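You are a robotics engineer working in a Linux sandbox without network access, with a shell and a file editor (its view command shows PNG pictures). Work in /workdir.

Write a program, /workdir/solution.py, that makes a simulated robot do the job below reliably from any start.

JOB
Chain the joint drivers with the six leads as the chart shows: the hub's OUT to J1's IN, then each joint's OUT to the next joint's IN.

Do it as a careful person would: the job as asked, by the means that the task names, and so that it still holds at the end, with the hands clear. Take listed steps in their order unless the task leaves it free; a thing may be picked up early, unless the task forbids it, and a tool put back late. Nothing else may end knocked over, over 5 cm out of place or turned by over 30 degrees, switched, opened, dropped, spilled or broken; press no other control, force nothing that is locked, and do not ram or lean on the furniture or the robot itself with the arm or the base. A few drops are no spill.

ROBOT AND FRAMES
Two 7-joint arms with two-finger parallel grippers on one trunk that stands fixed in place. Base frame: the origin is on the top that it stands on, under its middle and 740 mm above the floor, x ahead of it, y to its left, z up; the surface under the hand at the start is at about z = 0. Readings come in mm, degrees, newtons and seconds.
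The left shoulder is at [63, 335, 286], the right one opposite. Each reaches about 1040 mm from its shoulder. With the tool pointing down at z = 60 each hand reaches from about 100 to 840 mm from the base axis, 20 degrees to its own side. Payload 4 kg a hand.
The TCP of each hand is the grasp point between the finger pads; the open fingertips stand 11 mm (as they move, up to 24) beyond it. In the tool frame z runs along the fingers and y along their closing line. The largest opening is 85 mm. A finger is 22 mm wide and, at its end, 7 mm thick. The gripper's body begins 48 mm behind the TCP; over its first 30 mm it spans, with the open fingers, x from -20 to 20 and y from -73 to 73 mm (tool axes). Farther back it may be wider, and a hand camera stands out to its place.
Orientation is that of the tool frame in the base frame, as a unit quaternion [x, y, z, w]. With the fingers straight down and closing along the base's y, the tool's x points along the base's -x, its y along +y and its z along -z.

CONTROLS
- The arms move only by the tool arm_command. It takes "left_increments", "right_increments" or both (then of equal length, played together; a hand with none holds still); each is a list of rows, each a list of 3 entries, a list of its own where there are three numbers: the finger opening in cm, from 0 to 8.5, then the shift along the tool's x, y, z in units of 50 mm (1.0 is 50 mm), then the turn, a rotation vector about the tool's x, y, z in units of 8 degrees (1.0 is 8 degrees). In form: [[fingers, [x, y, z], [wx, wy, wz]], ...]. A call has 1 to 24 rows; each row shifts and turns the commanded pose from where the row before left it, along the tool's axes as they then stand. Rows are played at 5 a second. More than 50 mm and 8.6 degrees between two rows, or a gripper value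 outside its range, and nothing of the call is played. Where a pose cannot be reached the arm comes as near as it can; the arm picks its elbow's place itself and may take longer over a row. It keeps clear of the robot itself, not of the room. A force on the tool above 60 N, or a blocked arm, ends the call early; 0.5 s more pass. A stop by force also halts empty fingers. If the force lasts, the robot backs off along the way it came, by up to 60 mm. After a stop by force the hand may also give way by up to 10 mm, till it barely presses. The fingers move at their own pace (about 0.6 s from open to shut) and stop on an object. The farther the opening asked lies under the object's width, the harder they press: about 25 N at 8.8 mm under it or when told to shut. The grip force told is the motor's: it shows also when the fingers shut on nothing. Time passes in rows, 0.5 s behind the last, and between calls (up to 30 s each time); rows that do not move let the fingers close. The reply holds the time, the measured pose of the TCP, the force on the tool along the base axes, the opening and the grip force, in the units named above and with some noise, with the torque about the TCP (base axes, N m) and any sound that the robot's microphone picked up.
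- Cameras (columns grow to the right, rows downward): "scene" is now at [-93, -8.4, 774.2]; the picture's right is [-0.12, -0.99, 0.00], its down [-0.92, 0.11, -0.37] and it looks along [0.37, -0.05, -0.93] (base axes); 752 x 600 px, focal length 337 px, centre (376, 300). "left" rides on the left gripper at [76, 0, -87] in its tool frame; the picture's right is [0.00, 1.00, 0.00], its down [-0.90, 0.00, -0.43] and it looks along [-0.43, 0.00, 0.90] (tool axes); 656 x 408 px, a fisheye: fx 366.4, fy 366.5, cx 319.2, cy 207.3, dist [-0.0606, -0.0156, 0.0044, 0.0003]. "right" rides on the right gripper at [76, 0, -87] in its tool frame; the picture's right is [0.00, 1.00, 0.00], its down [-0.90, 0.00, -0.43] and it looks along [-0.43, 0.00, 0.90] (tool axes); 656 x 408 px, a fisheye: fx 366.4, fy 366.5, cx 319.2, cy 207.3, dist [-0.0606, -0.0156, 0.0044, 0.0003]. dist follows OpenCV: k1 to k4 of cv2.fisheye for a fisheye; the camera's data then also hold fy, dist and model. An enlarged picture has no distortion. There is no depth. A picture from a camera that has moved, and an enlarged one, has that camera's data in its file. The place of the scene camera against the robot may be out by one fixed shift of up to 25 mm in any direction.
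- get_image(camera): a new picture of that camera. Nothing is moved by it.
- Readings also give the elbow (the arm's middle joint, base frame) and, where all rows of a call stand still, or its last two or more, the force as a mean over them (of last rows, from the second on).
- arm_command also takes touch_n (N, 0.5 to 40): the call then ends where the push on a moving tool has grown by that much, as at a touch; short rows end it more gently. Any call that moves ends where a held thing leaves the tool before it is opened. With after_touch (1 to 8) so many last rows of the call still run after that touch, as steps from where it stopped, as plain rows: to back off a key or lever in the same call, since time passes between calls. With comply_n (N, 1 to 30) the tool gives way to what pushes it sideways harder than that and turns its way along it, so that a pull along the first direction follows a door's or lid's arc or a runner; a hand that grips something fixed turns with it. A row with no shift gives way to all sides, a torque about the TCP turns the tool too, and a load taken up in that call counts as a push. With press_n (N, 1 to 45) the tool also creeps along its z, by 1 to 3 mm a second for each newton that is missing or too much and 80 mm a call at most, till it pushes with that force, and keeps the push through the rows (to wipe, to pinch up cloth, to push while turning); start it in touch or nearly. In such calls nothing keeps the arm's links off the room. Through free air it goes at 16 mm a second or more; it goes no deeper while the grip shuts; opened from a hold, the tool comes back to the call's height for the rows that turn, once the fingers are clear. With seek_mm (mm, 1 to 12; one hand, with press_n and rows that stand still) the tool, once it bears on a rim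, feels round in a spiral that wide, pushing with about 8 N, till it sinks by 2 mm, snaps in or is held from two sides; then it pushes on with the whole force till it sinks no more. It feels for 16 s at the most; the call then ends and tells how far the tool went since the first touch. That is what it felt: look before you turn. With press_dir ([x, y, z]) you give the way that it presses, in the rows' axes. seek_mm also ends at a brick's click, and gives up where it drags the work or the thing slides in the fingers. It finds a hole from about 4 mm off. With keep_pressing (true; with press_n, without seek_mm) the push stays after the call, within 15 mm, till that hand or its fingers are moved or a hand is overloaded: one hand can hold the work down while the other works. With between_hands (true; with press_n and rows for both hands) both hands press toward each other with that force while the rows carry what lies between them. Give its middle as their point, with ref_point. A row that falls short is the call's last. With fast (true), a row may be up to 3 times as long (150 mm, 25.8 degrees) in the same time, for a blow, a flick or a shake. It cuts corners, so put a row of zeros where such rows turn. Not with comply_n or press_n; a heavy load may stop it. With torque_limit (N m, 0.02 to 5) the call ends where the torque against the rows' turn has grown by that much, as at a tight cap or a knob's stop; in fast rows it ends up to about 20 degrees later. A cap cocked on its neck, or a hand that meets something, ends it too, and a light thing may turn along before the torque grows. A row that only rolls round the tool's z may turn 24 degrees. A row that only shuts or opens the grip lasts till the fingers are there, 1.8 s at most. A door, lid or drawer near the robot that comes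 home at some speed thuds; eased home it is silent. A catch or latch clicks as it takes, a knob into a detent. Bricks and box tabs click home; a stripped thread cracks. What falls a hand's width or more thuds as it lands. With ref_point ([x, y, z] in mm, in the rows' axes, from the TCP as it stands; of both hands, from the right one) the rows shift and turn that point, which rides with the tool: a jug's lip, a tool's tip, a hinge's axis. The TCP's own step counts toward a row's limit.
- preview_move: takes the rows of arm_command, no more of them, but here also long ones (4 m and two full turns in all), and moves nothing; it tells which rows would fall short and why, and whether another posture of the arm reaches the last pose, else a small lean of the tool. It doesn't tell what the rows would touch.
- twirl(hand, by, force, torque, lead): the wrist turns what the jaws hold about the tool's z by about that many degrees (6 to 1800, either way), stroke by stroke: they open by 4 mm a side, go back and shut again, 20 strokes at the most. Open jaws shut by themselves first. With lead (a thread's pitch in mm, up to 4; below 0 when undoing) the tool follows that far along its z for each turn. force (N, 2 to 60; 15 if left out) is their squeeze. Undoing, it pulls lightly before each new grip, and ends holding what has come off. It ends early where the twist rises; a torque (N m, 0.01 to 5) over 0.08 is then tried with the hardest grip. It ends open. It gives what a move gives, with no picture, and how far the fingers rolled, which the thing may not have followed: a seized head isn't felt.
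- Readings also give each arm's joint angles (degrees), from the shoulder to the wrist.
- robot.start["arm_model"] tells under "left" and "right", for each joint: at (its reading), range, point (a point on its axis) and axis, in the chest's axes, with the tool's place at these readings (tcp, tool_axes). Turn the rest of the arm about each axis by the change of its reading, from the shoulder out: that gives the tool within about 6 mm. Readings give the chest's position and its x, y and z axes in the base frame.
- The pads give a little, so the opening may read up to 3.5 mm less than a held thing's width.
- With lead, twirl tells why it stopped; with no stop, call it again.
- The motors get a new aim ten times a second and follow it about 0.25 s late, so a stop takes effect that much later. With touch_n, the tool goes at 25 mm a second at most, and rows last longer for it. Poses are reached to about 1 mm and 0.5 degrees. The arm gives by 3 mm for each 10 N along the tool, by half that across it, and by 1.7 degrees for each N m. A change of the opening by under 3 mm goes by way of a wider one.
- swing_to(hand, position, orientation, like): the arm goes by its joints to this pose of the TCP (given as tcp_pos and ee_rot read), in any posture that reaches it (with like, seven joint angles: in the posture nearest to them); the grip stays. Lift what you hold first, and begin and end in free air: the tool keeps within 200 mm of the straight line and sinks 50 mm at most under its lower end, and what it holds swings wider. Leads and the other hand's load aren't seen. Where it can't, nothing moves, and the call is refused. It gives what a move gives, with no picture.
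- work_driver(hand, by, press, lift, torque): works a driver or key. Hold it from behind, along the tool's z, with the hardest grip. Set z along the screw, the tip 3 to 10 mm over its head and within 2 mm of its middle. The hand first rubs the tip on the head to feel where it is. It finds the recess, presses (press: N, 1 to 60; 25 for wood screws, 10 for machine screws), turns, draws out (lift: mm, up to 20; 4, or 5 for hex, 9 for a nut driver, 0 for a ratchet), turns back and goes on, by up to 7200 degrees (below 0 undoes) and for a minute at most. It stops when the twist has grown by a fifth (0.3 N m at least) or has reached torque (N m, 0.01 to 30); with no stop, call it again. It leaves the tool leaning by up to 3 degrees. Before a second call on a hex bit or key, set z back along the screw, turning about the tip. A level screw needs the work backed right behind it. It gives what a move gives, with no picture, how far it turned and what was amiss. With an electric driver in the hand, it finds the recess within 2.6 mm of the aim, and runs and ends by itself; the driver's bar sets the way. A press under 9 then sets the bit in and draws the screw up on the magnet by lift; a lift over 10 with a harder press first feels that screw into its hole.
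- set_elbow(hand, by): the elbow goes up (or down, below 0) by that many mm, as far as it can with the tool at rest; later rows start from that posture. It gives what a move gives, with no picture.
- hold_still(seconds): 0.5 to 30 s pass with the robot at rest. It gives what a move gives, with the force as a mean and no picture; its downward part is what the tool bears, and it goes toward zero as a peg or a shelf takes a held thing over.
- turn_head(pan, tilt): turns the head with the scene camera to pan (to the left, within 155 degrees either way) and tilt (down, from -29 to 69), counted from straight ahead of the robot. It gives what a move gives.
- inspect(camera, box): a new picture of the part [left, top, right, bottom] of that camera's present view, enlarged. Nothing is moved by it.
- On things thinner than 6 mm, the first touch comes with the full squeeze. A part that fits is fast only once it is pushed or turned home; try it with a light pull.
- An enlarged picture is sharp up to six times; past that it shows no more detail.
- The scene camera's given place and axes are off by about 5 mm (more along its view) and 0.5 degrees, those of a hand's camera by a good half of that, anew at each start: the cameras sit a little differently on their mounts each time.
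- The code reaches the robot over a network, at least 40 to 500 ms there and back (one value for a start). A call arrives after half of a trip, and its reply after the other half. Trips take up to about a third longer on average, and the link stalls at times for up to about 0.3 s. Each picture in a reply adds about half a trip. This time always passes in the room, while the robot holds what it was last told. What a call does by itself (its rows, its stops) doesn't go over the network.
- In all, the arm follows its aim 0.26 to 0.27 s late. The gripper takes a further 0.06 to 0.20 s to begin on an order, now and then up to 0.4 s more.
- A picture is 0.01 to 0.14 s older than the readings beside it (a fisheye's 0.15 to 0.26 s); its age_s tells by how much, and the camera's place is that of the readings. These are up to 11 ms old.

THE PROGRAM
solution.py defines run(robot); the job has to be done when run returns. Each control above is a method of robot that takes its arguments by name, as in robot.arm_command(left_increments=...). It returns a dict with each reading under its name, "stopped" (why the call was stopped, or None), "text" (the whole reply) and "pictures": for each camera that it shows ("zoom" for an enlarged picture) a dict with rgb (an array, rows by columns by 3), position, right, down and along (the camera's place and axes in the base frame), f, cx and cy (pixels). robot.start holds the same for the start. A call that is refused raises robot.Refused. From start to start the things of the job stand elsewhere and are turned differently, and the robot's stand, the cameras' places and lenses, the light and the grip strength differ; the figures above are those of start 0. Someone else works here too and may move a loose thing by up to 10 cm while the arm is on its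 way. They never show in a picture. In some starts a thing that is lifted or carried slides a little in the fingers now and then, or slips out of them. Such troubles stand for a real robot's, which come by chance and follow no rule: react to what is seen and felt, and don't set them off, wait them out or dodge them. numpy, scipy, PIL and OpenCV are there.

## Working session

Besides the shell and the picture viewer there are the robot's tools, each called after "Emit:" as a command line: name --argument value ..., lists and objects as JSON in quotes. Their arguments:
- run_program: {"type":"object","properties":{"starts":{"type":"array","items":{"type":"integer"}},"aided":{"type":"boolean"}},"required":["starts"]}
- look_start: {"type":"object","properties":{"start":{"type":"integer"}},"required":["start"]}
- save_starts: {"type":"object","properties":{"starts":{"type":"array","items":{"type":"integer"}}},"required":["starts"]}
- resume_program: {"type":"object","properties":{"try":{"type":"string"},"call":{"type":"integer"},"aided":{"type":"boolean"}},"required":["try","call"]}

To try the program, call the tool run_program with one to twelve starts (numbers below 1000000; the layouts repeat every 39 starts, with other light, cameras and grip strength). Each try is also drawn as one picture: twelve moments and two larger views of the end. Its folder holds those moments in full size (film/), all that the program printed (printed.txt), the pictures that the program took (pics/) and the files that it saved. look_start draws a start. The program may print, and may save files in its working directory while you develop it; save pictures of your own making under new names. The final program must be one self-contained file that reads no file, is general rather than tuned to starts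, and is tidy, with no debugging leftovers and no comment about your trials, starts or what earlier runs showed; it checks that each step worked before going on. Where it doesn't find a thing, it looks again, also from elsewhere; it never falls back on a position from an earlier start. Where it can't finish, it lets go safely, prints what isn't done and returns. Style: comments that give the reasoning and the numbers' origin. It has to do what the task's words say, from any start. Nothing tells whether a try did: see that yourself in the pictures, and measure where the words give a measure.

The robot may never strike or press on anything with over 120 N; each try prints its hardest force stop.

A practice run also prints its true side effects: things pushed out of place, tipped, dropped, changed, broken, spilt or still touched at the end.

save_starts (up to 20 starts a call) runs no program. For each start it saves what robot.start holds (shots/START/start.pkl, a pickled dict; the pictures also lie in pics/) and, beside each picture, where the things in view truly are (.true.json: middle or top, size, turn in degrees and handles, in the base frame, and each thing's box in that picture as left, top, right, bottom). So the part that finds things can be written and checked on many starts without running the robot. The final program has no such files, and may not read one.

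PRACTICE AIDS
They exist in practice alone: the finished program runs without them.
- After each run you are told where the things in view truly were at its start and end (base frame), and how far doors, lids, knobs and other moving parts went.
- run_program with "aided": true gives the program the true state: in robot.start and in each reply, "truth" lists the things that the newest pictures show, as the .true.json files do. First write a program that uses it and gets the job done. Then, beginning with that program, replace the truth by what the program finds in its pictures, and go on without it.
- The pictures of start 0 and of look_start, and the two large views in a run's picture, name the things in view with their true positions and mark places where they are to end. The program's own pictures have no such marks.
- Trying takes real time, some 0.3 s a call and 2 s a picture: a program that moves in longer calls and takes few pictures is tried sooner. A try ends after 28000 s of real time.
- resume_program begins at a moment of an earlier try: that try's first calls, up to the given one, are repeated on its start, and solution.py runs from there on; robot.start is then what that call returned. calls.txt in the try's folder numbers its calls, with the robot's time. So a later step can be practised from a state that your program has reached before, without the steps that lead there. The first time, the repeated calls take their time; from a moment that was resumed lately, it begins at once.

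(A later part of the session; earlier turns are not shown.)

```bash
cd /workdir; sed -n 1,125p runs/011_start0/dev.log | cut -c1-200 | sed 's/q \[[^]]*\]//' | sed -n 28,125p
```

```text
   #24 preview r right hand would fall short: row 1, 2, 3 (row 1: the arm would meet the robot's body; short by 19.0 mm and 4.0 degrees; another posture of the arm reaches the last pose)
   #25 preview r right hand would fall short: row 1, 2, 3 (row 1: the arm would meet the robot's body; short by 12.0 mm and 3.0 degrees; another posture of the arm reaches the last pose)
   #26 preview r right hand would fall short: row 2, 3 (row 2: the arm would meet the robot's body; short by 17.0 mm and 0.0 degrees; another posture of the arm reaches the last pose)
   #27 preview r every row is in reach
< plan [red(155.7,188.4,7,h29.0,s0.86) G(17, 0, False) True]
> pick red(155.7,188.4,7,h29.0,s0.86) G(17, 0, False)
   #28 t59 arm_c r  [141.  181.5 108.2] F [-0.7 -0.1  0.3] w 27.9   
   #29 get_image {'camera': 'right'}
   #30 t62 arm_c r  [140.9 182.1  52.9] F [-0.5  0.6  0.2] w 27.9   
   #31 t63 arm_c r  [141.7 179.6  54.2] F [-0.1  0.8  0.1] w 27.9   
   #32 t65 arm_c r  [140.2 179.8  52.8] F [0.1 0.2 0.8] w 27.9   
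   #33 t66 arm_c r  [140.6 179.9  54.4] F [-0.5  0.1 -0.5] w 27.9   
   #34 t68 arm_c r {'touch_n': 6} [141.  178.9  27.8] F [0.4 1.1 0. ] w 27.9   
   #35 t71 arm_c r  [141.  179.1  28.2] F [-0.7  0.2  1.7] w 15.1   
< pick red(155.7,188.3,7,h29.0,s0.92)
   #36 t74 arm_c r  [232.7 198.7  62.2] F [ 0.1 -1.2 -0.7] w 14.7   
   #37 t75 arm_c r  [232.8 198.7  62.3] F [-0.7 -0.5 -0.6] w 14.7   
   #38 t76 arm_c r  [233.4 197.7  61. ] F [-0.5  0.  -0.5] w 14.7   
   #39 t78 arm_c r  [232.9 198.7  62.3] F [-0.5  0.1  0. ] w 14.7   
> insert G(17, 0, False) [HUB OUT]
   #40 t81 arm_c r {'touch_n': 24} [245.5 198.2  62. ] F [-13.3  -3.    4.4] w 14.7   
   #41 t83 arm_c r  [247.7 198.5  60.9] F [ 5.9  1.8 -2. ] w 14.7   heard: snap
   #42 t101 arm_c r {'press_n': 22, 'seek_mm': 5} [250.5 200.5  61.9] F [ -7.9 -10.7  -4.5] w 14.7   the right tool went since the first touch: [2.5, 2.1, 0.3]
< insert True
   #43 t102 arm_c r  [249.5 198.5  60.8] F [-7.9 -7.7 -7.4] w 14.8   
   #44 t105 arm_c r  [249.5 198.4  60.8] F [ 1.  -0.4  0. ] w 22.9   
   #45 t106 arm_c r  [256.3 205.   89. ] F [-0.1 -0.5  0.2] w 23.2   
   #46 t108 arm_c r  [249.3 198.5 150.7] F [-0.3  0.3 -0.2] w 23.2   
> depth_in [HUB OUT] red
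   #47 get_image {'camera': 'right'}
< depth_in -2.0
PRINT HUB OUT has the red plug
< plug_in None
> plug_in [J1 IN] red
> locate red 226.6
   #48 preview r every row is in reach
   #49 t111 arm_c r  [180.7 227.5 221.5] F [0.  0.1 0.2] w 84.9   
   #50 get_image {'camera': 'right'}
< locate [[red(171.5,300.0,7,h49.0,s0.92)] _]
> plan [red(171.5,300.0,7,h49.0,s0.92)] _ [J1 IN]
   #51 preview r right hand would fall short: row 1, 2, 3 (row 1: the arm would meet the robot's body; short by 39.0 mm and 15.0 degrees; another posture of the arm reaches the last pose)
   #52 preview r right hand would fall short: row 1, 2, 3 (row 1: the arm would meet the robot's body; short by 49.0 mm and 21.0 degrees; another posture of the arm reaches the last pose)
   #53 preview r right hand would fall short: row 1, 2, 3 (row 1: the arm would meet the robot's body; short by 55.0 mm and 25.0 degrees; another posture of the arm reaches the last pose)
   #54 preview r right hand would fall short: row 1, 2, 3, 4, 5 (row 1: the arm would meet the other arm; short by 26.0 mm and 26.0 degrees; another posture of the arm reaches the last pose)
   #55 preview r right hand would fall short: row 1, 2, 3, 4 (row 1: the arm would meet the other arm; short by 17.0 mm and 17.0 degrees; another posture of the arm reaches the last pose)
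   #56 preview r right hand would fall short: row 2, 3, 4, 5 (row 2: the arm would meet the other arm; short by 23.0 mm and 24.0 degrees; another posture of the arm reaches the last pose)
   #57 preview r right hand would fall short: row 1, 2 (row 1: the arm would meet the robot's body; short by 37.0 mm and 14.0 degrees; no clear posture reaches the last pose from here; it does with th
   #58 preview r right hand would fall short: row 1, 2 (row 1: the arm would meet the robot's body; short by 49.0 mm and 21.0 degrees; no clear posture reaches the last pose from here; it does with th
   #59 preview r right hand would fall short: row 1, 2 (row 1: the arm would meet the other arm; short by 21.0 mm and 8.0 degrees; no clear posture reaches the last pose from here; it does with the to
   #60 preview r right hand would fall short: row 1, 2 (row 1: the arm would meet the robot's body; short by 55.0 mm and 25.0 degrees; no clear posture reaches the last pose from here; it does with th
   #61 preview r right hand would fall short: row 1, 2, 3 (row 1: the arm would meet the other arm; short by 26.0 mm and 26.0 degrees; no clear posture reaches the last pose from here; it does with th
   #62 preview r right hand would fall short: row 1, 2, 3 (row 1: the arm would meet the other arm; short by 17.0 mm and 17.0 degrees; no clear posture reaches the last pose from here; it does with th
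   #63 preview r right hand would fall short: row 1, 2, 3 (row 1: the arm would meet the other arm; short by 35.0 mm and 34.0 degrees; no clear posture reaches the last pose from here; it does with th
   #64 preview r right hand would fall short: row 2, 3 (row 2: the arm would meet the other arm; short by 23.0 mm and 24.0 degrees; no clear posture reaches the last pose from here; it does with the t
   #65 t120 arm_c r  [181.2 225.2 378.1] F [ 0.   0.4 -0.9] w 84.9   
   #66 t126 swing r  [ 329.6 -600.1  380.5] F [ 0.3  0.6 -0.4] w 84.9   
   #67 t132 swing l  [230.1  -0.4 339.6] F [-0.7 -0.5  0.7] w 85.1   
   #68 t134 arm_c l  [200.5   1.1 242.2] F [ 0.3 -0.3 -0.3] w 85.1   
   #69 t136 arm_c l  [200.6   1.1 242.4] F [ 0.9 -0.1 -0.3] w 0.0   
   #70 get_image {'camera': 'left'}
   #71 inspect {'camera': 'left', 'box': [261, 209, 381, 329]}
   #72 preview l every row is in reach
< plan [red(171.5,300.0,7,h49.0,s0.92) G(14, 40, False) False]
> pick red(171.5,300.0,7,h49.0,s0.92) G(14, 40, False)
   #73 t141 arm_c l  [204.2 340.6  87.8] F [-0.4  0.1 -0.3] w 28.2   
   #74 get_image {'camera': 'left'}
   #75 t144 arm_c l  [184.  312.2  47.6] F [0.6 1.1 0.3] w 20.6   
   #76 t145 arm_c l  [181.8 311.7  45.3] F [-0.7 -0.5 -0.1] w 20.6   
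   #77 t147 arm_c l  [181.9 312.   46.2] F [-0.6  0.9  0.1] w 20.6   
   #78 t149 arm_c l {'touch_n': 6} [170.6 298.7  26.4] F [0.7 0.1 0.3] w 20.6   
   #79 t151 arm_c l  [170.7 298.9  26.5] F [ 0.3  0.1 -0.1] w 14.7   
< pick red(170.6,298.9,7,h49.8,s0.93)
> put_down red(170.6,298.9,7,h49.8,s0.93) G(14, 40, False) [J1 IN] _
   #80 preview l every row is in reach
   #81 t156 arm_c l  [168.6 221.4  38.1] F [0.9 0.2 0.5] w 15.4   
   #82 t158 arm_c l {'touch_n': 5} [167.2 219.4  30. ] F [-0.5  0.2  0. ] w 14.7  stopped in row 4 (left hand): the force on the tool changed by as much as was asked; th
   #83 t160 arm_c l  [167.  219.5  29.9] F [ 0.1  1.  -0.4] w 23.3   
   #84 t162 arm_c l  [180.3 219.5  45.5] F [-0.4 -0.7  0.5] w 23.0   
   #85 t164 arm_c l  [224.8 219.4  99.7] F [-0.5  0.3  0.1] w 23.0   
< put_down None
> locate red 220.3
   #86 t165 arm_c l  [224.8 220.8 120.2] F [ 0.3 -0.5 -0.6] w 85.3   
   #87 preview l every row is in reach
   #88 t168 arm_c l  [179.1 200.1 219.2] F [ 0.6 -0.1 -1.1] w 85.3   
   #89 get_image {'camera': 'left'}
< locate [[red(218.5,273.8,7,h31.0,s0.85)] _]
> plan [red(218.5,273.8,7,h31.0,s0.85)] _ [J1 IN]
   #90 t171 arm_c l  [180.6 200.6 380. ] F [-0.6 -0.6  0.3] w 85.3   
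   #91 t174 swing l  [329.8 600.3 379.9] F [-0.5 -0.2 -1. ] w 85.3   
   #92 t180 swing r  [230.    0.4 339.7] F [-0.7 -0.6  0.3] w 84.9   
   #93 preview r every row is in reach
< plan [red(218.5,273.8,7,h31.0,s0.85) G(17, 0, False) True]
> pick red(218.5,273.8,7,h31.0,s0.85) G(17, 0, False)
   #94 t184 arm_c r  [205.2 265.8 107.8] F [-0.4  1.4 -0.6] w 27.6   
   #95 get_image {'camera': 'right'}
   #96 t187 arm_c r  [204.  264.2  55.4] F [0.4 0.3 0.3] w 27.6   
   #97 t188 arm_c r  [205.5 265.   53.6] F [-0.5  0.2 -0.2] w 27.6   
   #98 t189 arm_c r  [204.5 266.1  52.6] F [-1.1  0.5 -0.3] w 27.6   
```

```bash
cd /workdir; python3 -c "
import cv2,numpy as np
I=[cv2.imread(f'runs/011_start{s}/end.png') for s in (0,1,25,36)]
cv2.imwrite('tmp/a.png',np.vstack([np.hstack(I[:2]),np.hstack(I[2:])]))"
```

```text
(no output)
```

View /workdir/tmp/a.png

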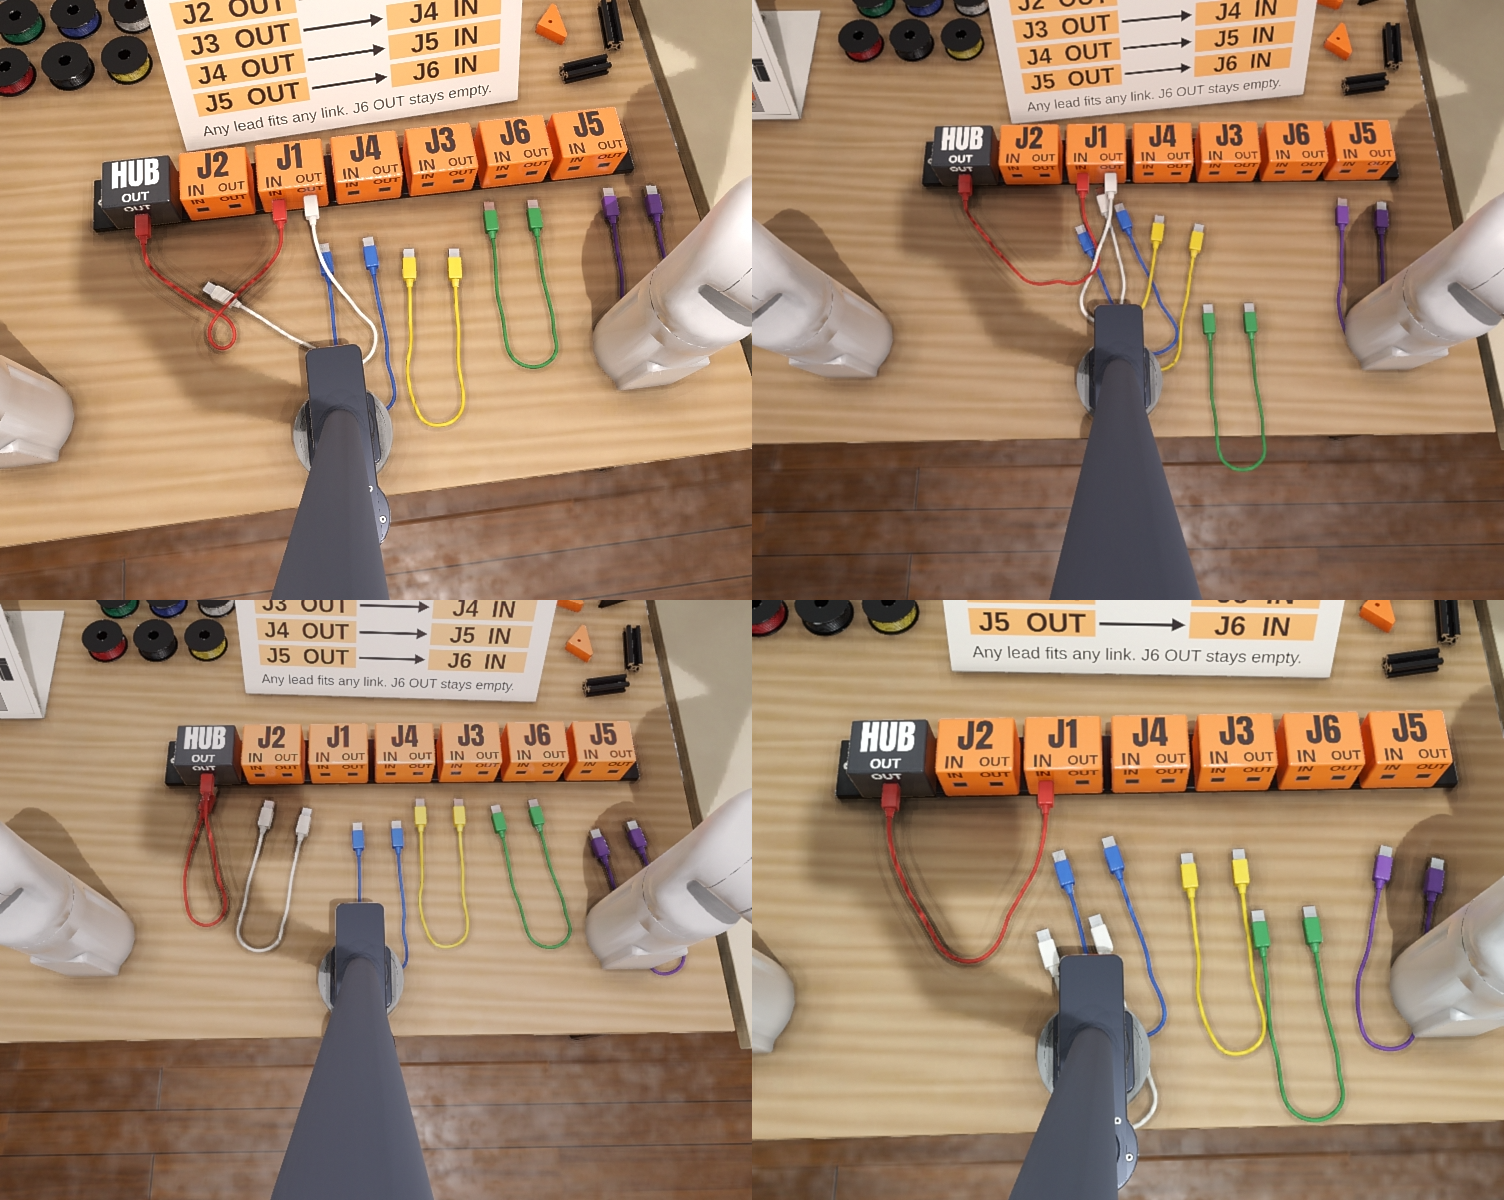

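```bash
cd /workdir; grep -E "#(3[4-9]|4[0-6]) " runs/011_start0/dev.log | cut -c1-190; for s in 1 25 36; do echo == $s; grep -A9 "> insert" runs/011_start$s/dev.log | head -24 | cut -c1-175 | sed 's/arm_c //'; done; cut -c1-200 runs/008_start0/printed.txt | head -12
```

```text
   #34 t68 arm_c r {'touch_n': 6} [141.  178.9  27.8] F [0.4 1.1 0. ] w 27.9 q [ 77  47  -7  91   7  42 122]  
   #35 t71 arm_c r  [141.  179.1  28.2] F [-0.7  0.2  1.7] w 15.1 q [ 77  47  -7  91   7  42 122]  
   #36 t74 arm_c r  [232.7 198.7  62.2] F [ 0.1 -1.2 -0.7] w 14.7 q [ 72  48   0  81   1  51 108]  
   #37 t75 arm_c r  [232.8 198.7  62.3] F [-0.7 -0.5 -0.6] w 14.7 q [ 71  48   0  81   0  51 108]  
   #38 t76 arm_c r  [233.4 197.7  61. ] F [-0.5  0.  -0.5] w 14.7 q [ 72  48   0  81   0  51 108]  
   #39 t78 arm_c r  [232.9 198.7  62.3] F [-0.5  0.1  0. ] w 14.7 q [ 72  48   0  81   1  51 108]  
   #40 t81 arm_c r {'touch_n': 24} [245.5 198.2  62. ] F [-13.3  -3.    4.4] w 14.7 q [ 70  48   0  80  -1  53 111]  
   #41 t83 arm_c r  [247.7 198.5  60.9] F [ 5.9  1.8 -2. ] w 14.7 q [ 72  48   1  81   0  50 109]  heard: snap
   #42 t101 arm_c r {'press_n': 22, 'seek_mm': 5} [250.5 200.5  61.9] F [ -7.9 -10.7  -4.5] w 14.7 q [ 68  52  -2  73   0  61 109]  the right tool went since the first touch: [2.5, 2.1, 0.3]
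   #43 t102 arm_c r  [249.5 198.5  60.8] F [-7.9 -7.7 -7.4] w 14.8 q [ 69  49  -2  80   2  52 109]  
   #44 t105 arm_c r  [249.5 198.4  60.8] F [ 1.  -0.4  0. ] w 22.9 q [ 69  49  -2  80   2  52 109]  
   #45 t106 arm_c r  [256.3 205.   89. ] F [-0.1 -0.5  0.2] w 23.2 q [ 69  46  -2  78   2  54 109]  
   #46 t108 arm_c r  [249.3 198.5 150.7] F [-0.3  0.3 -0.2] w 23.2 q [ 68  42  -4  75   2  64 109]  
== 1
> insert G(17, 0, False) [HUB OUT]
   #35 t56 r {'touch_n': 24} [245.5 198.3  62.9] F [-11.1  -1.5   2.6] w 15.2 q [ 70  48   0  80   0  52 110]  
   #36 t57 r  [244.7 198.3  62.1] F [1.4 1.9 1.6] w 15.2 q [ 71  48   0  81   0  50 108]  
   #37 t65 r {'press_n': 22, 'seek_mm': 5} [251.4 198.2  64.8] F [-1.2  1.3 -0.5] w 14.8 q [ 66  50  -4  75  -1  58 113] stopped in row 3 (right hand): it sank and bears
< insert True
   #38 t66 r  [249.8 197.9  62.9] F [-3.   2.2  0.6] w 14.8 q [ 69  48  -2  80   1  52 110]  
   #39 t68 r  [250.1 197.9  62.7] F [ 0.1 -0.3 -1. ] w 22.9 q [ 69  48  -2  80   1  52 109]  
   #40 t70 r  [250.  198.2  82.7] F [ 0.3 -0.3 -0.1] w 23.2 q [ 69  47  -2  78   1  55 109]  
   #41 t71 r  [249.7 198.2 155.5] F [ 0.4 -0.2  0.5] w 23.2 q [ 69  42  -1  74   1  64 110]  
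> depth_in [HUB OUT] red
--
> insert G(17, 0, False) [J1 IN]
   #58 t91 r {'touch_n': 24} [250.4  44.2  63. ] F [-9.3 -0.5  2.2] w 15.5 q [ 60  35  -3 110   2  36 115]  heard: snap
< insert True
   #59 t92 r  [250.3  44.1  62.7] F [-8.7 -0.2  2.7] w 14.8 q [ 61  35  -3 110   3  34 115]  
   #60 t94 r  [250.3  44.1  62.7] F [ 1.3 -0.3 -0.7] w 23.1 q [ 61  35  -3 110   3  34 115]  
   #61 t95 r  [255.5  43.6  81.4] F [ 0.4  0.5 -0.6] w 23.1 q [ 60  33  -3 110   3  37 115]  
   #62 t97 r  [249.5  44.4 154.3] F [-0.3  0.2 -0.6] w 23.1 q [ 60  26  -4 105   3  50 114]  
> depth_in [J1 IN] red
   #63 get_image {'camera': 'right'}
< depth_in 0.5
--
> insert G(17, 0, False) [J1 OUT]
   #80 t120 r {'touch_n': 24} [250.7   7.7  61.7] F [-8.6  1.2  1.3] w 14.9 q [ 57  33  -4 116   3  32 117]  heard: snap
== 25
> insert G(17, 0, True) [HUB OUT]
   #41 t73 r {'touch_n': 24} [248.1 198.8  63.1] F [-9.8 -2.6  6.1] w 15.2 q [ 89  52  35  80 -32  58 -47]  heard: snap
< insert True
   #42 t74 r  [248.4 198.6  63.1] F [-12.2  -2.6   7.5] w 15.2 q [ 88  52  35  81 -32  58 -46]  
   #43 t76 r  [248.4 198.6  63.1] F [ 0.1 -0.4 -0.4] w 22.7 q [ 88  52  34  81 -32  58 -46]  
   #44 t77 r  [256.8 198.8  80.4] F [-2.1  0.5 -2.2] w 22.7 q [ 88  50  35  79 -31  60 -47]  
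   #45 t79 r  [250.8 197.1 153. ] F [ 0.2 -0.3  0.2] w 22.7 q [ 89  44  37  76 -27  68 -50]  
> depth_in [HUB OUT] red
   #46 get_image {'camera': 'right'}
< depth_in 5.0
--
> insert G(17, 0, False) [HUB OUT]
   #64 t108 r {'touch_n': 24} [233.6 199.9  64.9] F [-1.7 -2.9  7.1] w 15.1 q [ 66  49  -8  79   6  54 106] stopped in row 13 (right hand): the force on the tool changed
   #65 t109 r  [232.8 199.9  64. ] F [-3.  -1.7  9.8] w 15.1 q [ 68  48  -7  81   7  51 103]  
   #66 t124 r {'press_n': 22, 'seek_mm': 5} [237.6 186.2  67.9] F [-7.9  0.6  1.9] w 15.1 q [ 62  45 -11  88   6  44 106]  the right tool went since the first touch: [4.
< insert False
   #67 t125 r  [236.9 197.   67. ] F [-3.9 -6.7  9.4] w 15.1 q [ 67  48  -8  81   8  52 102]  
> put_down red(250.3,198.0,40,h-0.0,s0.00) G(17, 0, False) [HUB OUT] _
   #68 preview r every row is in reach
   #69 t128 r  [211.3 160.6  35.6] F [ 0.   0.1 -0.4] w 15.1 q [ 68  46  -8  92   8  42 101]  
   #70 t129 r {'touch_n': 5} [212.1 160.4  29.7] F [0.4 0.7 0. ] w 15.1 q [ 68  47  -8  92   9  42 100]  
--
> insert G(17, 0, False) [HUB OUT]
   #88 t153 r {'touch_n': 24} [238.8 200.9  63.9] F [-28.4  -3.8  31.3] w 14.9 q [ 64  49 -11  79   8  54 104]  
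== 36
> insert G(17, 0, False) [HUB OUT]
   #32 t65 r {'touch_n': 24} [245.8 198.1  61.4] F [-12.1  -1.3   0.2] w 15.2 q [ 69  48  -2  80   1  52 109]  
   #33 t67 r  [244.8 198.5  60.6] F [ 4.7  2.3 -5.6] w 15.2 q [ 71  48  -1  81   2  51 107]  
   #34 t75 r {'press_n': 22, 'seek_mm': 5} [250.  199.4  61.7] F [-0.6 -0.7 -0.4] w 14.8 q [ 68  50  -3  78   2  55 108] stopped in row 3 (right hand): it sank and bears
< insert True
   #35 t77 r  [249.5 198.1  61. ] F [ 1.1  0.7 -3. ] w 14.8 q [ 69  48  -3  80   3  52 108]  
   #36 t79 r  [249.4 198.3  61.9] F [ 0.2  0.3 -0.8] w 22.9 q [ 68  48  -3  80   3  52 108]  
   #37 t80 r  [249.3 197.9  81.9] F [ 0.3 -0.2  0. ] w 22.9 q [ 68  47  -3  79   3  54 108]  
   #38 t82 r  [248.7 198.4 152.3] F [-0.7 -0.5 -0.3] w 22.9 q [ 69  42  -3  75   2  64 108]  
> depth_in [HUB OUT] red
--
> insert G(17, 0, False) [J1 IN]
   #54 t107 r {'touch_n': 24} [247.9  44.3  61.7] F [-10.1  -1.1   2.1] w 14.9 q [ 59  35  -5 110   4  35 114]  heard: snap
< insert True
   #55 t108 r  [247.8  44.5  61.6] F [-12.8  -1.2   2.6] w 14.9 q [ 60  35  -5 110   4  35 113]  
   #56 t111 r  [247.8  44.5  61.6] F [ 0.5  0.4 -0.2] w 22.6 q [ 60  35  -5 110   4  35 113]  
   #57 t112 r  [255.9  44.7  81.5] F [0.1 1.  0.1] w 22.6 q [ 59  33  -5 110   5  37 113]  
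   #58 t114 r  [247.6  44.6 151.7] F [0.6 0.5 0. ] w 22.6 q [ 58  26  -7 105   4  49 113]  
> depth_in [J1 IN] red
   #59 get_image {'camera': 'right'}
< depth_in 0.5
== nominal
move left cmd [236.5  44.   58.3] at [236.8  43.7  58.8] rerr [-0.1  0.   0.1] None F [-0.5, 0.0, 0.1] T [-0.03, -0.02, -0.03] w 15.1 24.8 q [ 45.  31. -18. 126.  20.  26. 101.] t 25.7
move left cmd [262.5  44.   58.3] at [253.5  44.   58.2] rerr [ 0.3  0.9 -0.5] None F [-17.6, 0.8, 1.4] T [0.0, 0.27, 0.07] w 14.8 24.7 q [ 41.  32. -19. 123.  20.  28. 105.] t 28.5
    | heard: snap
   tip [280.7  43.9  39.5]
    [([257.0, 44.0, 40.0], -90.0, 89), ([205.0, -54.0, 7.0], -112.0, 90)]
move left cmd [233.5  44.   58.2] at [234.6  43.7  57.7] rerr [ 0.  -0.2  0. ] None F [0.5, -0.6, -0.2] T [0.03, -0.01, 0.0] w 14.8 24.7 q [ 45.  31. -18. 126.  21.  26. 100.] t 30.6
    | heard: pop
    [([239.0, 44.0, 40.0], -90.0, 90), ([205.0, -54.0, 7.0], -114.0, 90)]
== dy1.5
move left cmd [236.5  45.5  58.3] at [236.9  44.5  58.7] rerr [ 0.  -0.1  0. ] None F [-0.2, -0.3, 0.0] T [0.0, 0.02, 0.01] w 14.8 24.8 q [ 45.  31. -18. 126.  21.  26. 101.] t 31.7
move left cmd [262.5  45.5  58.3] at [253.5  44.5  58.2] rerr [ 0.1  0.9 -0.6] None F [-19.3, -2.9, 1.0] T [-0.04, 0.25, 0.0] w 14.8 25.1 q [ 40.  32. -20. 124.  21.  28. 105.] t 34.5
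```

```bash
cd /workdir; for s in 36 0 1; do echo == $s; grep -vE "preview|> (plan|pick|locate)|< put" runs/011_start$s/dev.log | awk '/plug_in \[J1 OUT/{f=1} f' | cut -c1-150 | sed 's/arm_c //; s/q \[[^]]*\]//' | grep -E "^<|get_image|touch|PRINT" | head -32; done; ls runs/011_start36/pics | tail -8
```

```text
== 36
   #62 get_image {'camera': 'right'}
< locate [[whi(109.5,46.2,7,h17.0,s0.82) whi(123.5,-4.9,7,h17.0,s0.75)] _]
< plan [whi(123.5,-4.9,7,h17.0,s0.75) G(17, 0, False) True]
   #65 get_image {'camera': 'right'}
< pick None
   #69 get_image {'camera': 'right'}
< locate [[whi(110.3,46.7,7,h17.0,s0.82) whi(124.4,-4.5,7,h17.0,s0.77)] _]
< plan [whi(124.4,-4.5,7,h17.0,s0.77) G(17, 0, False) True]
   #72 get_image {'camera': 'right'}
< pick None
   #76 get_image {'camera': 'right'}
< locate [[whi(110.4,46.2,7,h17.0,s0.82) whi(124.0,-5.1,7,h17.0,s0.78)] _]
< plan [whi(124.0,-5.1,7,h17.0,s0.78) G(17, 0, False) True]
   #79 get_image {'camera': 'right'}
< pick None
   #83 get_image {'camera': 'right'}
< locate [[whi(110.3,46.8,7,h17.0,s0.82) whi(123.5,-4.7,7,h17.0,s0.78)] _]
< plan [whi(123.5,-4.7,7,h17.0,s0.78) G(17, 0, False) True]
   #86 get_image {'camera': 'right'}
< pick None
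   #90 get_image {'camera': 'right'}
< locate [[whi(109.7,46.6,7,h17.0,s0.82) whi(124.4,-4.6,7,h17.0,s0.75)] _]
< plan [whi(124.4,-4.6,7,h17.0,s0.75) G(17, 0, False) True]
   #93 get_image {'camera': 'right'}
< pick None
   #97 get_image {'camera': 'right'}
< locate [[whi(109.8,46.2,7,h17.0,s0.82) whi(123.5,-4.8,7,h17.0,s0.75)] _]
< plan [whi(123.5,-4.8,7,h17.0,s0.75) G(17, 0, False) True]
   #100 get_image {'camera': 'right'}
< pick None
   #104 get_image {'camera': 'right'}
< locate [[whi(109.7,46.8,7,h17.0,s0.83) whi(124.1,-4.3,7,h17.0,s0.76)] _]
== 0
   #113 get_image {'camera': 'right'}
< locate [[whi(165.1,102.6,7,h-12.5,s0.84) whi(147.5,57.2,7,h-9.5,s0.84)] _]
< plan [whi(147.5,57.2,7,h-9.5,s0.84) G(17, 0, False) True]
   #116 get_image {'camera': 'right'}
   #120 t228 r {'touch_n': 6} [128.9  59.8  28.8] F [ 0.1 -0.1 -0.6] w 27.8   
< pick whi(147.1,57.3,7,h-9.8,s0.92)
   #125 t240 r {'touch_n': 24} [248.2   7.8  62.8] F [-14.7   0.1   4.5] w 15.4   heard: snap
< insert True
   #130 get_image {'camera': 'right'}
< depth_in 3.0
   #133 get_image {'camera': 'right'}
< locate [[whi(165.7,102.4,7,h-12.5,s0.84) whi(207.0,-1.4,7,h-1.5,s0.52)] _]
< plan [whi(165.7,102.4,7,h-12.5,s0.84) G(17, 0, False) True]
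   #136 get_image {'camera': 'right'}
   #139 t262 r {'touch_n': 6} [149.6 106.8  37.6] F [-0.7  0.9  1.4] w 20.8  stopped in row 7 (right hand): the f
< pick None
   #144 get_image {'camera': 'right'}
< locate [[whi(177.9,126.9,7,h54.0,s0.80) whi(191.2,-3.5,7,h-171.0,s0.52)] _]
< plan [whi(191.2,-3.5,7,h-171.0,s0.52) G(23, 0, False) True]
   #148 get_image {'camera': 'right'}
< pick None
   #153 get_image {'camera': 'right'}
< locate [[whi(178.5,127.2,7,h54.0,s0.83) whi(187.7,-3.2,7,h-172.5,s0.52)] _]
< plan [whi(187.7,-3.2,7,h-172.5,s0.52) G(48, 0, False) False]
   #157 get_image {'camera': 'right'}
< pick None
   #162 get_image {'camera': 'right'}
< locate [[whi(178.5,127.2,7,h54.0,s0.83) whi(188.1,-2.9,7,h-174.0,s0.56)] _]
< plan [whi(188.1,-2.9,7,h-174.0,s0.56) G(48, 0, False) False]
   #166 get_image {'camera': 'right'}
< pick None
   #171 get_image {'camera': 'right'}
== 1
   #66 get_image {'camera': 'right'}
< locate [[whi(134.4,62.7,7,h23.0,s0.77) whi(113.2,111.2,7,h24.5,s0.76)] _]
< plan [whi(134.4,62.7,7,h23.0,s0.77) G(17, 0, False) True]
   #69 get_image {'camera': 'right'}
   #74 t110 r {'touch_n': 6} [122.1  57.4  28.5] F [-0.3  0.3 -0.5] w 27.7   
< pick whi(136.7,63.2,7,h23.8,s0.85)
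   #80 t120 r {'touch_n': 24} [250.7   7.7  61.7] F [-8.6  1.2  1.3] w 14.9   heard: snap
< insert True
   #85 get_image {'camera': 'right'}
< depth_in 6.0
   #88 get_image {'camera': 'right'}
< locate [[whi(113.1,127.0,7,h69.0,s0.83)] _]
< plan [whi(113.1,127.0,7,h69.0,s0.83) G(14, -10, False) True]
   #91 get_image {'camera': 'right'}
   #96 t140 r {'touch_n': 6} [108.2 107.7  29.8] F [ 0.9 -0.5  1.5] w 21.3   
< pick whi(116.7,125.2,7,h68.0,s0.85)
   #102 t151 r {'touch_n': 24} [236.7   6.3  53.9] F [0.8 2.2 3.2] w 15.4  stopped in row 11 (right hand): the fo
< insert False
   #108 t166 r {'touch_n': 5} [208.7  85.4  31.2] F [ 0.6  0.2 -0.1] w 15.3   
   #114 get_image {'camera': 'right'}
< locate [[whi(235.5,86.2,7,h17.0,s0.85)] _]
< plan [whi(235.5,86.2,7,h17.0,s0.85) G(17, 0, False) True]
   #117 get_image {'camera': 'right'}
   #122 t182 r {'touch_n': 6} [218.5  80.   28.3] F [-0.2 -0.6  0.8] w 27.7   
< pick whi(235.7,86.4,7,h15.5,s0.88)
   #128 t193 r {'touch_n': 24} [248.6   7.6  57.7] F [-19.5   1.3   0. ] w 14.6   heard: snap
< insert True
   #133 get_image {'camera': 'right'}
< depth_in 12.5
   #136 get_image {'camera': 'right'}
< locate [[whi(218.4,3.6,7,h-152.5,s0.49) whi(197.1,44.8,7,h18.5,s0.47)] _]
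< plan [whi(218.4,3.6,7,h-152.5,s0.49) G(14, 10, False) False]
147_right.json
147_right.png
152_right.json
152_right.png
155_right.json
155_right.png
163_zoom.json
163_zoom.png
```

```bash
cd /workdir; ls runs/011_start36/pics | grep png | tr '\n' ' '; echo;  ls runs/011_start0/pics | grep png| tr '\n' ' '; echo; ls runs/011_start1/pics | grep png| tr '\n' ' '; cat runs/011_start36/pics/155_right.json | tr -d '\n ' | cut -c1-600
```

```text
000_left.png 000_right.png 000_scene.png 007_scene.png 008_zoom.png 013_right.png 014_zoom.png 018_right.png 021_right.png 025_right.png 029_right.png 033_right.png 051_right.png 054_right.png 058_right.png 076_right.png 079_right.png 083_right.png 087_right.png 091_right.png 095_right.png 099_right.png 104_right.png 107_right.png 112_right.png 115_right.png 120_right.png 123_right.png 128_right.png 131_right.png 136_right.png 139_right.png 144_right.png 147_right.png 152_right.png 155_right.png 163_zoom.png 
000_left.png 000_right.png 000_scene.png 007_scene.png 008_zoom.png 013_right.png 014_zoom.png 018_right.png 022_right.png 025_right.png 029_right.png 036_right.png 060_right.png 063_right.png 086_left.png 087_zoom.png 091_left.png 109_left.png 116_right.png 134_right.png 137_right.png 140_right.png 156_right.png 159_right.png 163_right.png 172_right.png 176_right.png 182_right.png 187_right.png 192_right.png 197_right.png 202_right.png 207_right.png 212_right.png 217_right.png 222_right.png 227_right.png 232_right.png 237_right.png 242_right.png 247_right.png 258_zoom.png 
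000_left.png 000_right.png 000_scene.png 007_scene.png 008_zoom.png 013_right.png 014_zoom.png 018_right.png 021_right.png 024_right.png 028_right.png 031_right.png 052_right.png 055_right.png 058_right.png 077_right.png 080_right.png 084_right.png 103_right.png 107_right.png 110_right.png 137_right.png 140_right.png 158_right.png 162_right.png 165_right.png 170_right.png 173_right.png 178_right.png 181_right.png 185_right.png 188_right.png 193_right.png 196_right.png 200_right.png 203_right.png 208_right.png 211_right.png 219_zoom.png {"position":[33.5,-33.7,195.0],"right":[-0.2966,0.955,0.0039],"down":[0.863,0.2664,0.4291],"along":[0.4088,0.1306,-0.9032],"f":366.4,"cx":319.2,"cy":207.3,"fy":366.5,"dist":[-0.0606,-0.0156,0.0044,0.0003],"model":"fisheye","age_s":0.222}
```

```bash
cd /workdir && ls && wc -l src/*.py && cat build.sh && cat src/p1_head.py
```

```text
build.sh
cam.py
lib0.py
lib1.py
main.py
pics
runs
shots
solution.py
src
start0
tmp
   75 src/dev.py
   87 src/p1_head.py
  355 src/p2_see.py
  193 src/p3_arm.py
  346 src/p4_job.py
 1056 total
#!/bin/bash
cd /workdir
cat src/p1_head.py src/p2_see.py src/p3_arm.py src/p4_job.py > main.py
if [ "$1" = final ]; then cp main.py solution.py; else
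(cat main.py; echo; echo "DEV_TRACE='plug_in locate plan pick insert put_down depth_in'.split()"; cat src/dev.py; [ -n "$1" ] && cat $1) > solution.py; fi
python3 -c "compile(open('solution.py').read(),'s','exec')"
"""Chain the joint drivers: HUB OUT to J1 IN, then each joint's OUT to the next one's IN.

The scene camera reads the labels on the boxes. The hand cameras measure the sockets and
the plugs. Each plug is gripped from above, carried over the leads that are already in,
and pushed into its socket until it snaps. Lengths are in mm, angles in degrees, and
places in the base frame, whose z = 0 is the bench.
"""
from collections import namedtuple

import cv2
import numpy as np
from scipy.optimize import linear_sum_assignment
from scipy.spatial.transform import Rotation

# The chart, top to bottom. A socket is (box, port).
BOXES = ["HUB", "J1", "J2", "J3", "J4", "J5", "J6"]
LINKS = [((a, "OUT"), (b, "IN")) for a, b in zip(BOXES, BOXES[1:])]

# The boxes, as measured in the hand cameras' pictures. IN lies left of a driver's middle
# and OUT right of it; the hub's one socket is in its middle.
BOX_PITCH, BOX_TOP = 86.0, 68.0
SOCKET_Z, SOCKET_ASIDE = 40.0, 18.0
SOCKET_SIZE = (14.0, 11.0)
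LABEL_BEHIND_FACE = 42.0

# A plug, measured likewise. Its origin is the middle of the body's front, which meets the
# box when the plug is home. x points out through the metal nose. Each part is
# (rear x, front x, rear half width, front half width, rear half height, front half height).
NOSE = (0.0, 12.0, 6.0, 6.0, 4.5, 4.5)
BODY = (-24.0, 0.0, 7.4, 7.4, 6.2, 6.2)
BOOT = (-34.0, -24.0, 2.8, 4.4, 2.0, 3.0)
TAIL = (-42.0, -34.0, 2.0, 2.0, 1.0, 1.0)
LYING_Z = 6.7

# The gripper: half a finger's width, how far the tips stand beyond the TCP when the fingers
# are nearly shut, and where the camera sees the seam between the shut pads end.
PAD_HALF, TIP, SEAM_END = 11.0, 23.5, 21.5

# Colours as (log red/green, log blue/green), less the same for the bench's wood, which
# takes out brightness and colour cast. Each runs from its palest look to its deepest.
COLOURS = {
    "wood": ((-0.01, 0.02), (0.14, -0.11)),
    "orange": ((0.33, -0.35), (1.00, -1.20)),
    "red": ((0.38, 0.20), (1.30, 0.10)),
    "white": ((-0.12, 0.20), (-0.24, 0.36)),
    "blue": ((-0.42, 0.58), (-0.85, 1.10)),
    "yellow": ((-0.10, -0.30), (-0.05, -1.30)),
    "green": ((-0.45, -0.03), (-1.20, -0.45)),
    "purple": ((0.10, 0.65), (0.40, 1.20)),
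}
LEADS = [name for name in COLOURS if name not in ("wood", "orange")]

# The print on the boxes' tops, 2 mm to a character: HUB, J, and the digits 1 to 6.
FONT = """
###..###.###..###.#######. .....###. .###. ..#####.. .#####.. ...#####. ########. ..####..
###..###.###..###.######## .....###. ####. .#######. #######. ..######. ########. .######.
###..###.###..###.###..### .....###. ####. .#######. ######## ..######. ########. ########
###..###.###..###.###..### .....###. ####. ####.#### ###..### ..######. ###...... ###..###
###..###.###..###.###..### .....###. ####. ####.#### ##...### ..######. ###...... ###..##.
###..###.###..###.###..### .....###. .###. ####.#### ....#### .#######. #######.. ###.....
########.###..###.#######. .....###. .###. .....###. ...####. .###.###. ########. ######..
########.###..###.######.. .....###. .###. .....###. ...####. .##..###. ####.###. #######.
########.###..###.#######. .....###. .###. ....####. ...##### .##..###. .#...###. ########
###..###.###..###.###..### ###..###. .###. ...####.. ....#### ###..###. .....###. ###..###
###..###.###..###.###..### ###..###. .###. ...###... ###..### ###..###. ###..###. ###..###
###..###.###..###.###..### ###..###. .###. ..###.... ###..### ######### ###..###. ###..###
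###..###.###..###.###..### ###..###. .###. .####.... ###..### ######### ###..###. ###..###
###..###.########.######## ########. .###. .####.... ######## ######### ########. ########
###..###.########.######## .#######. .###. ######### #######. .....###. ########. #######.
###..###..######..#######. .######.. .###. ######### .######. .....###. .######.. .######.
"""

Plug = namedtuple("Plug", "colour x y z heading score")


def turn(axis, degrees):
    return Rotation.from_euler(axis, degrees, degrees=True).as_matrix()


def wrap(degrees):
    return (degrees + 180.0) % 360.0 - 180.0


def place(plug):
    return np.array([plug.x, plug.y, plug.z])
```

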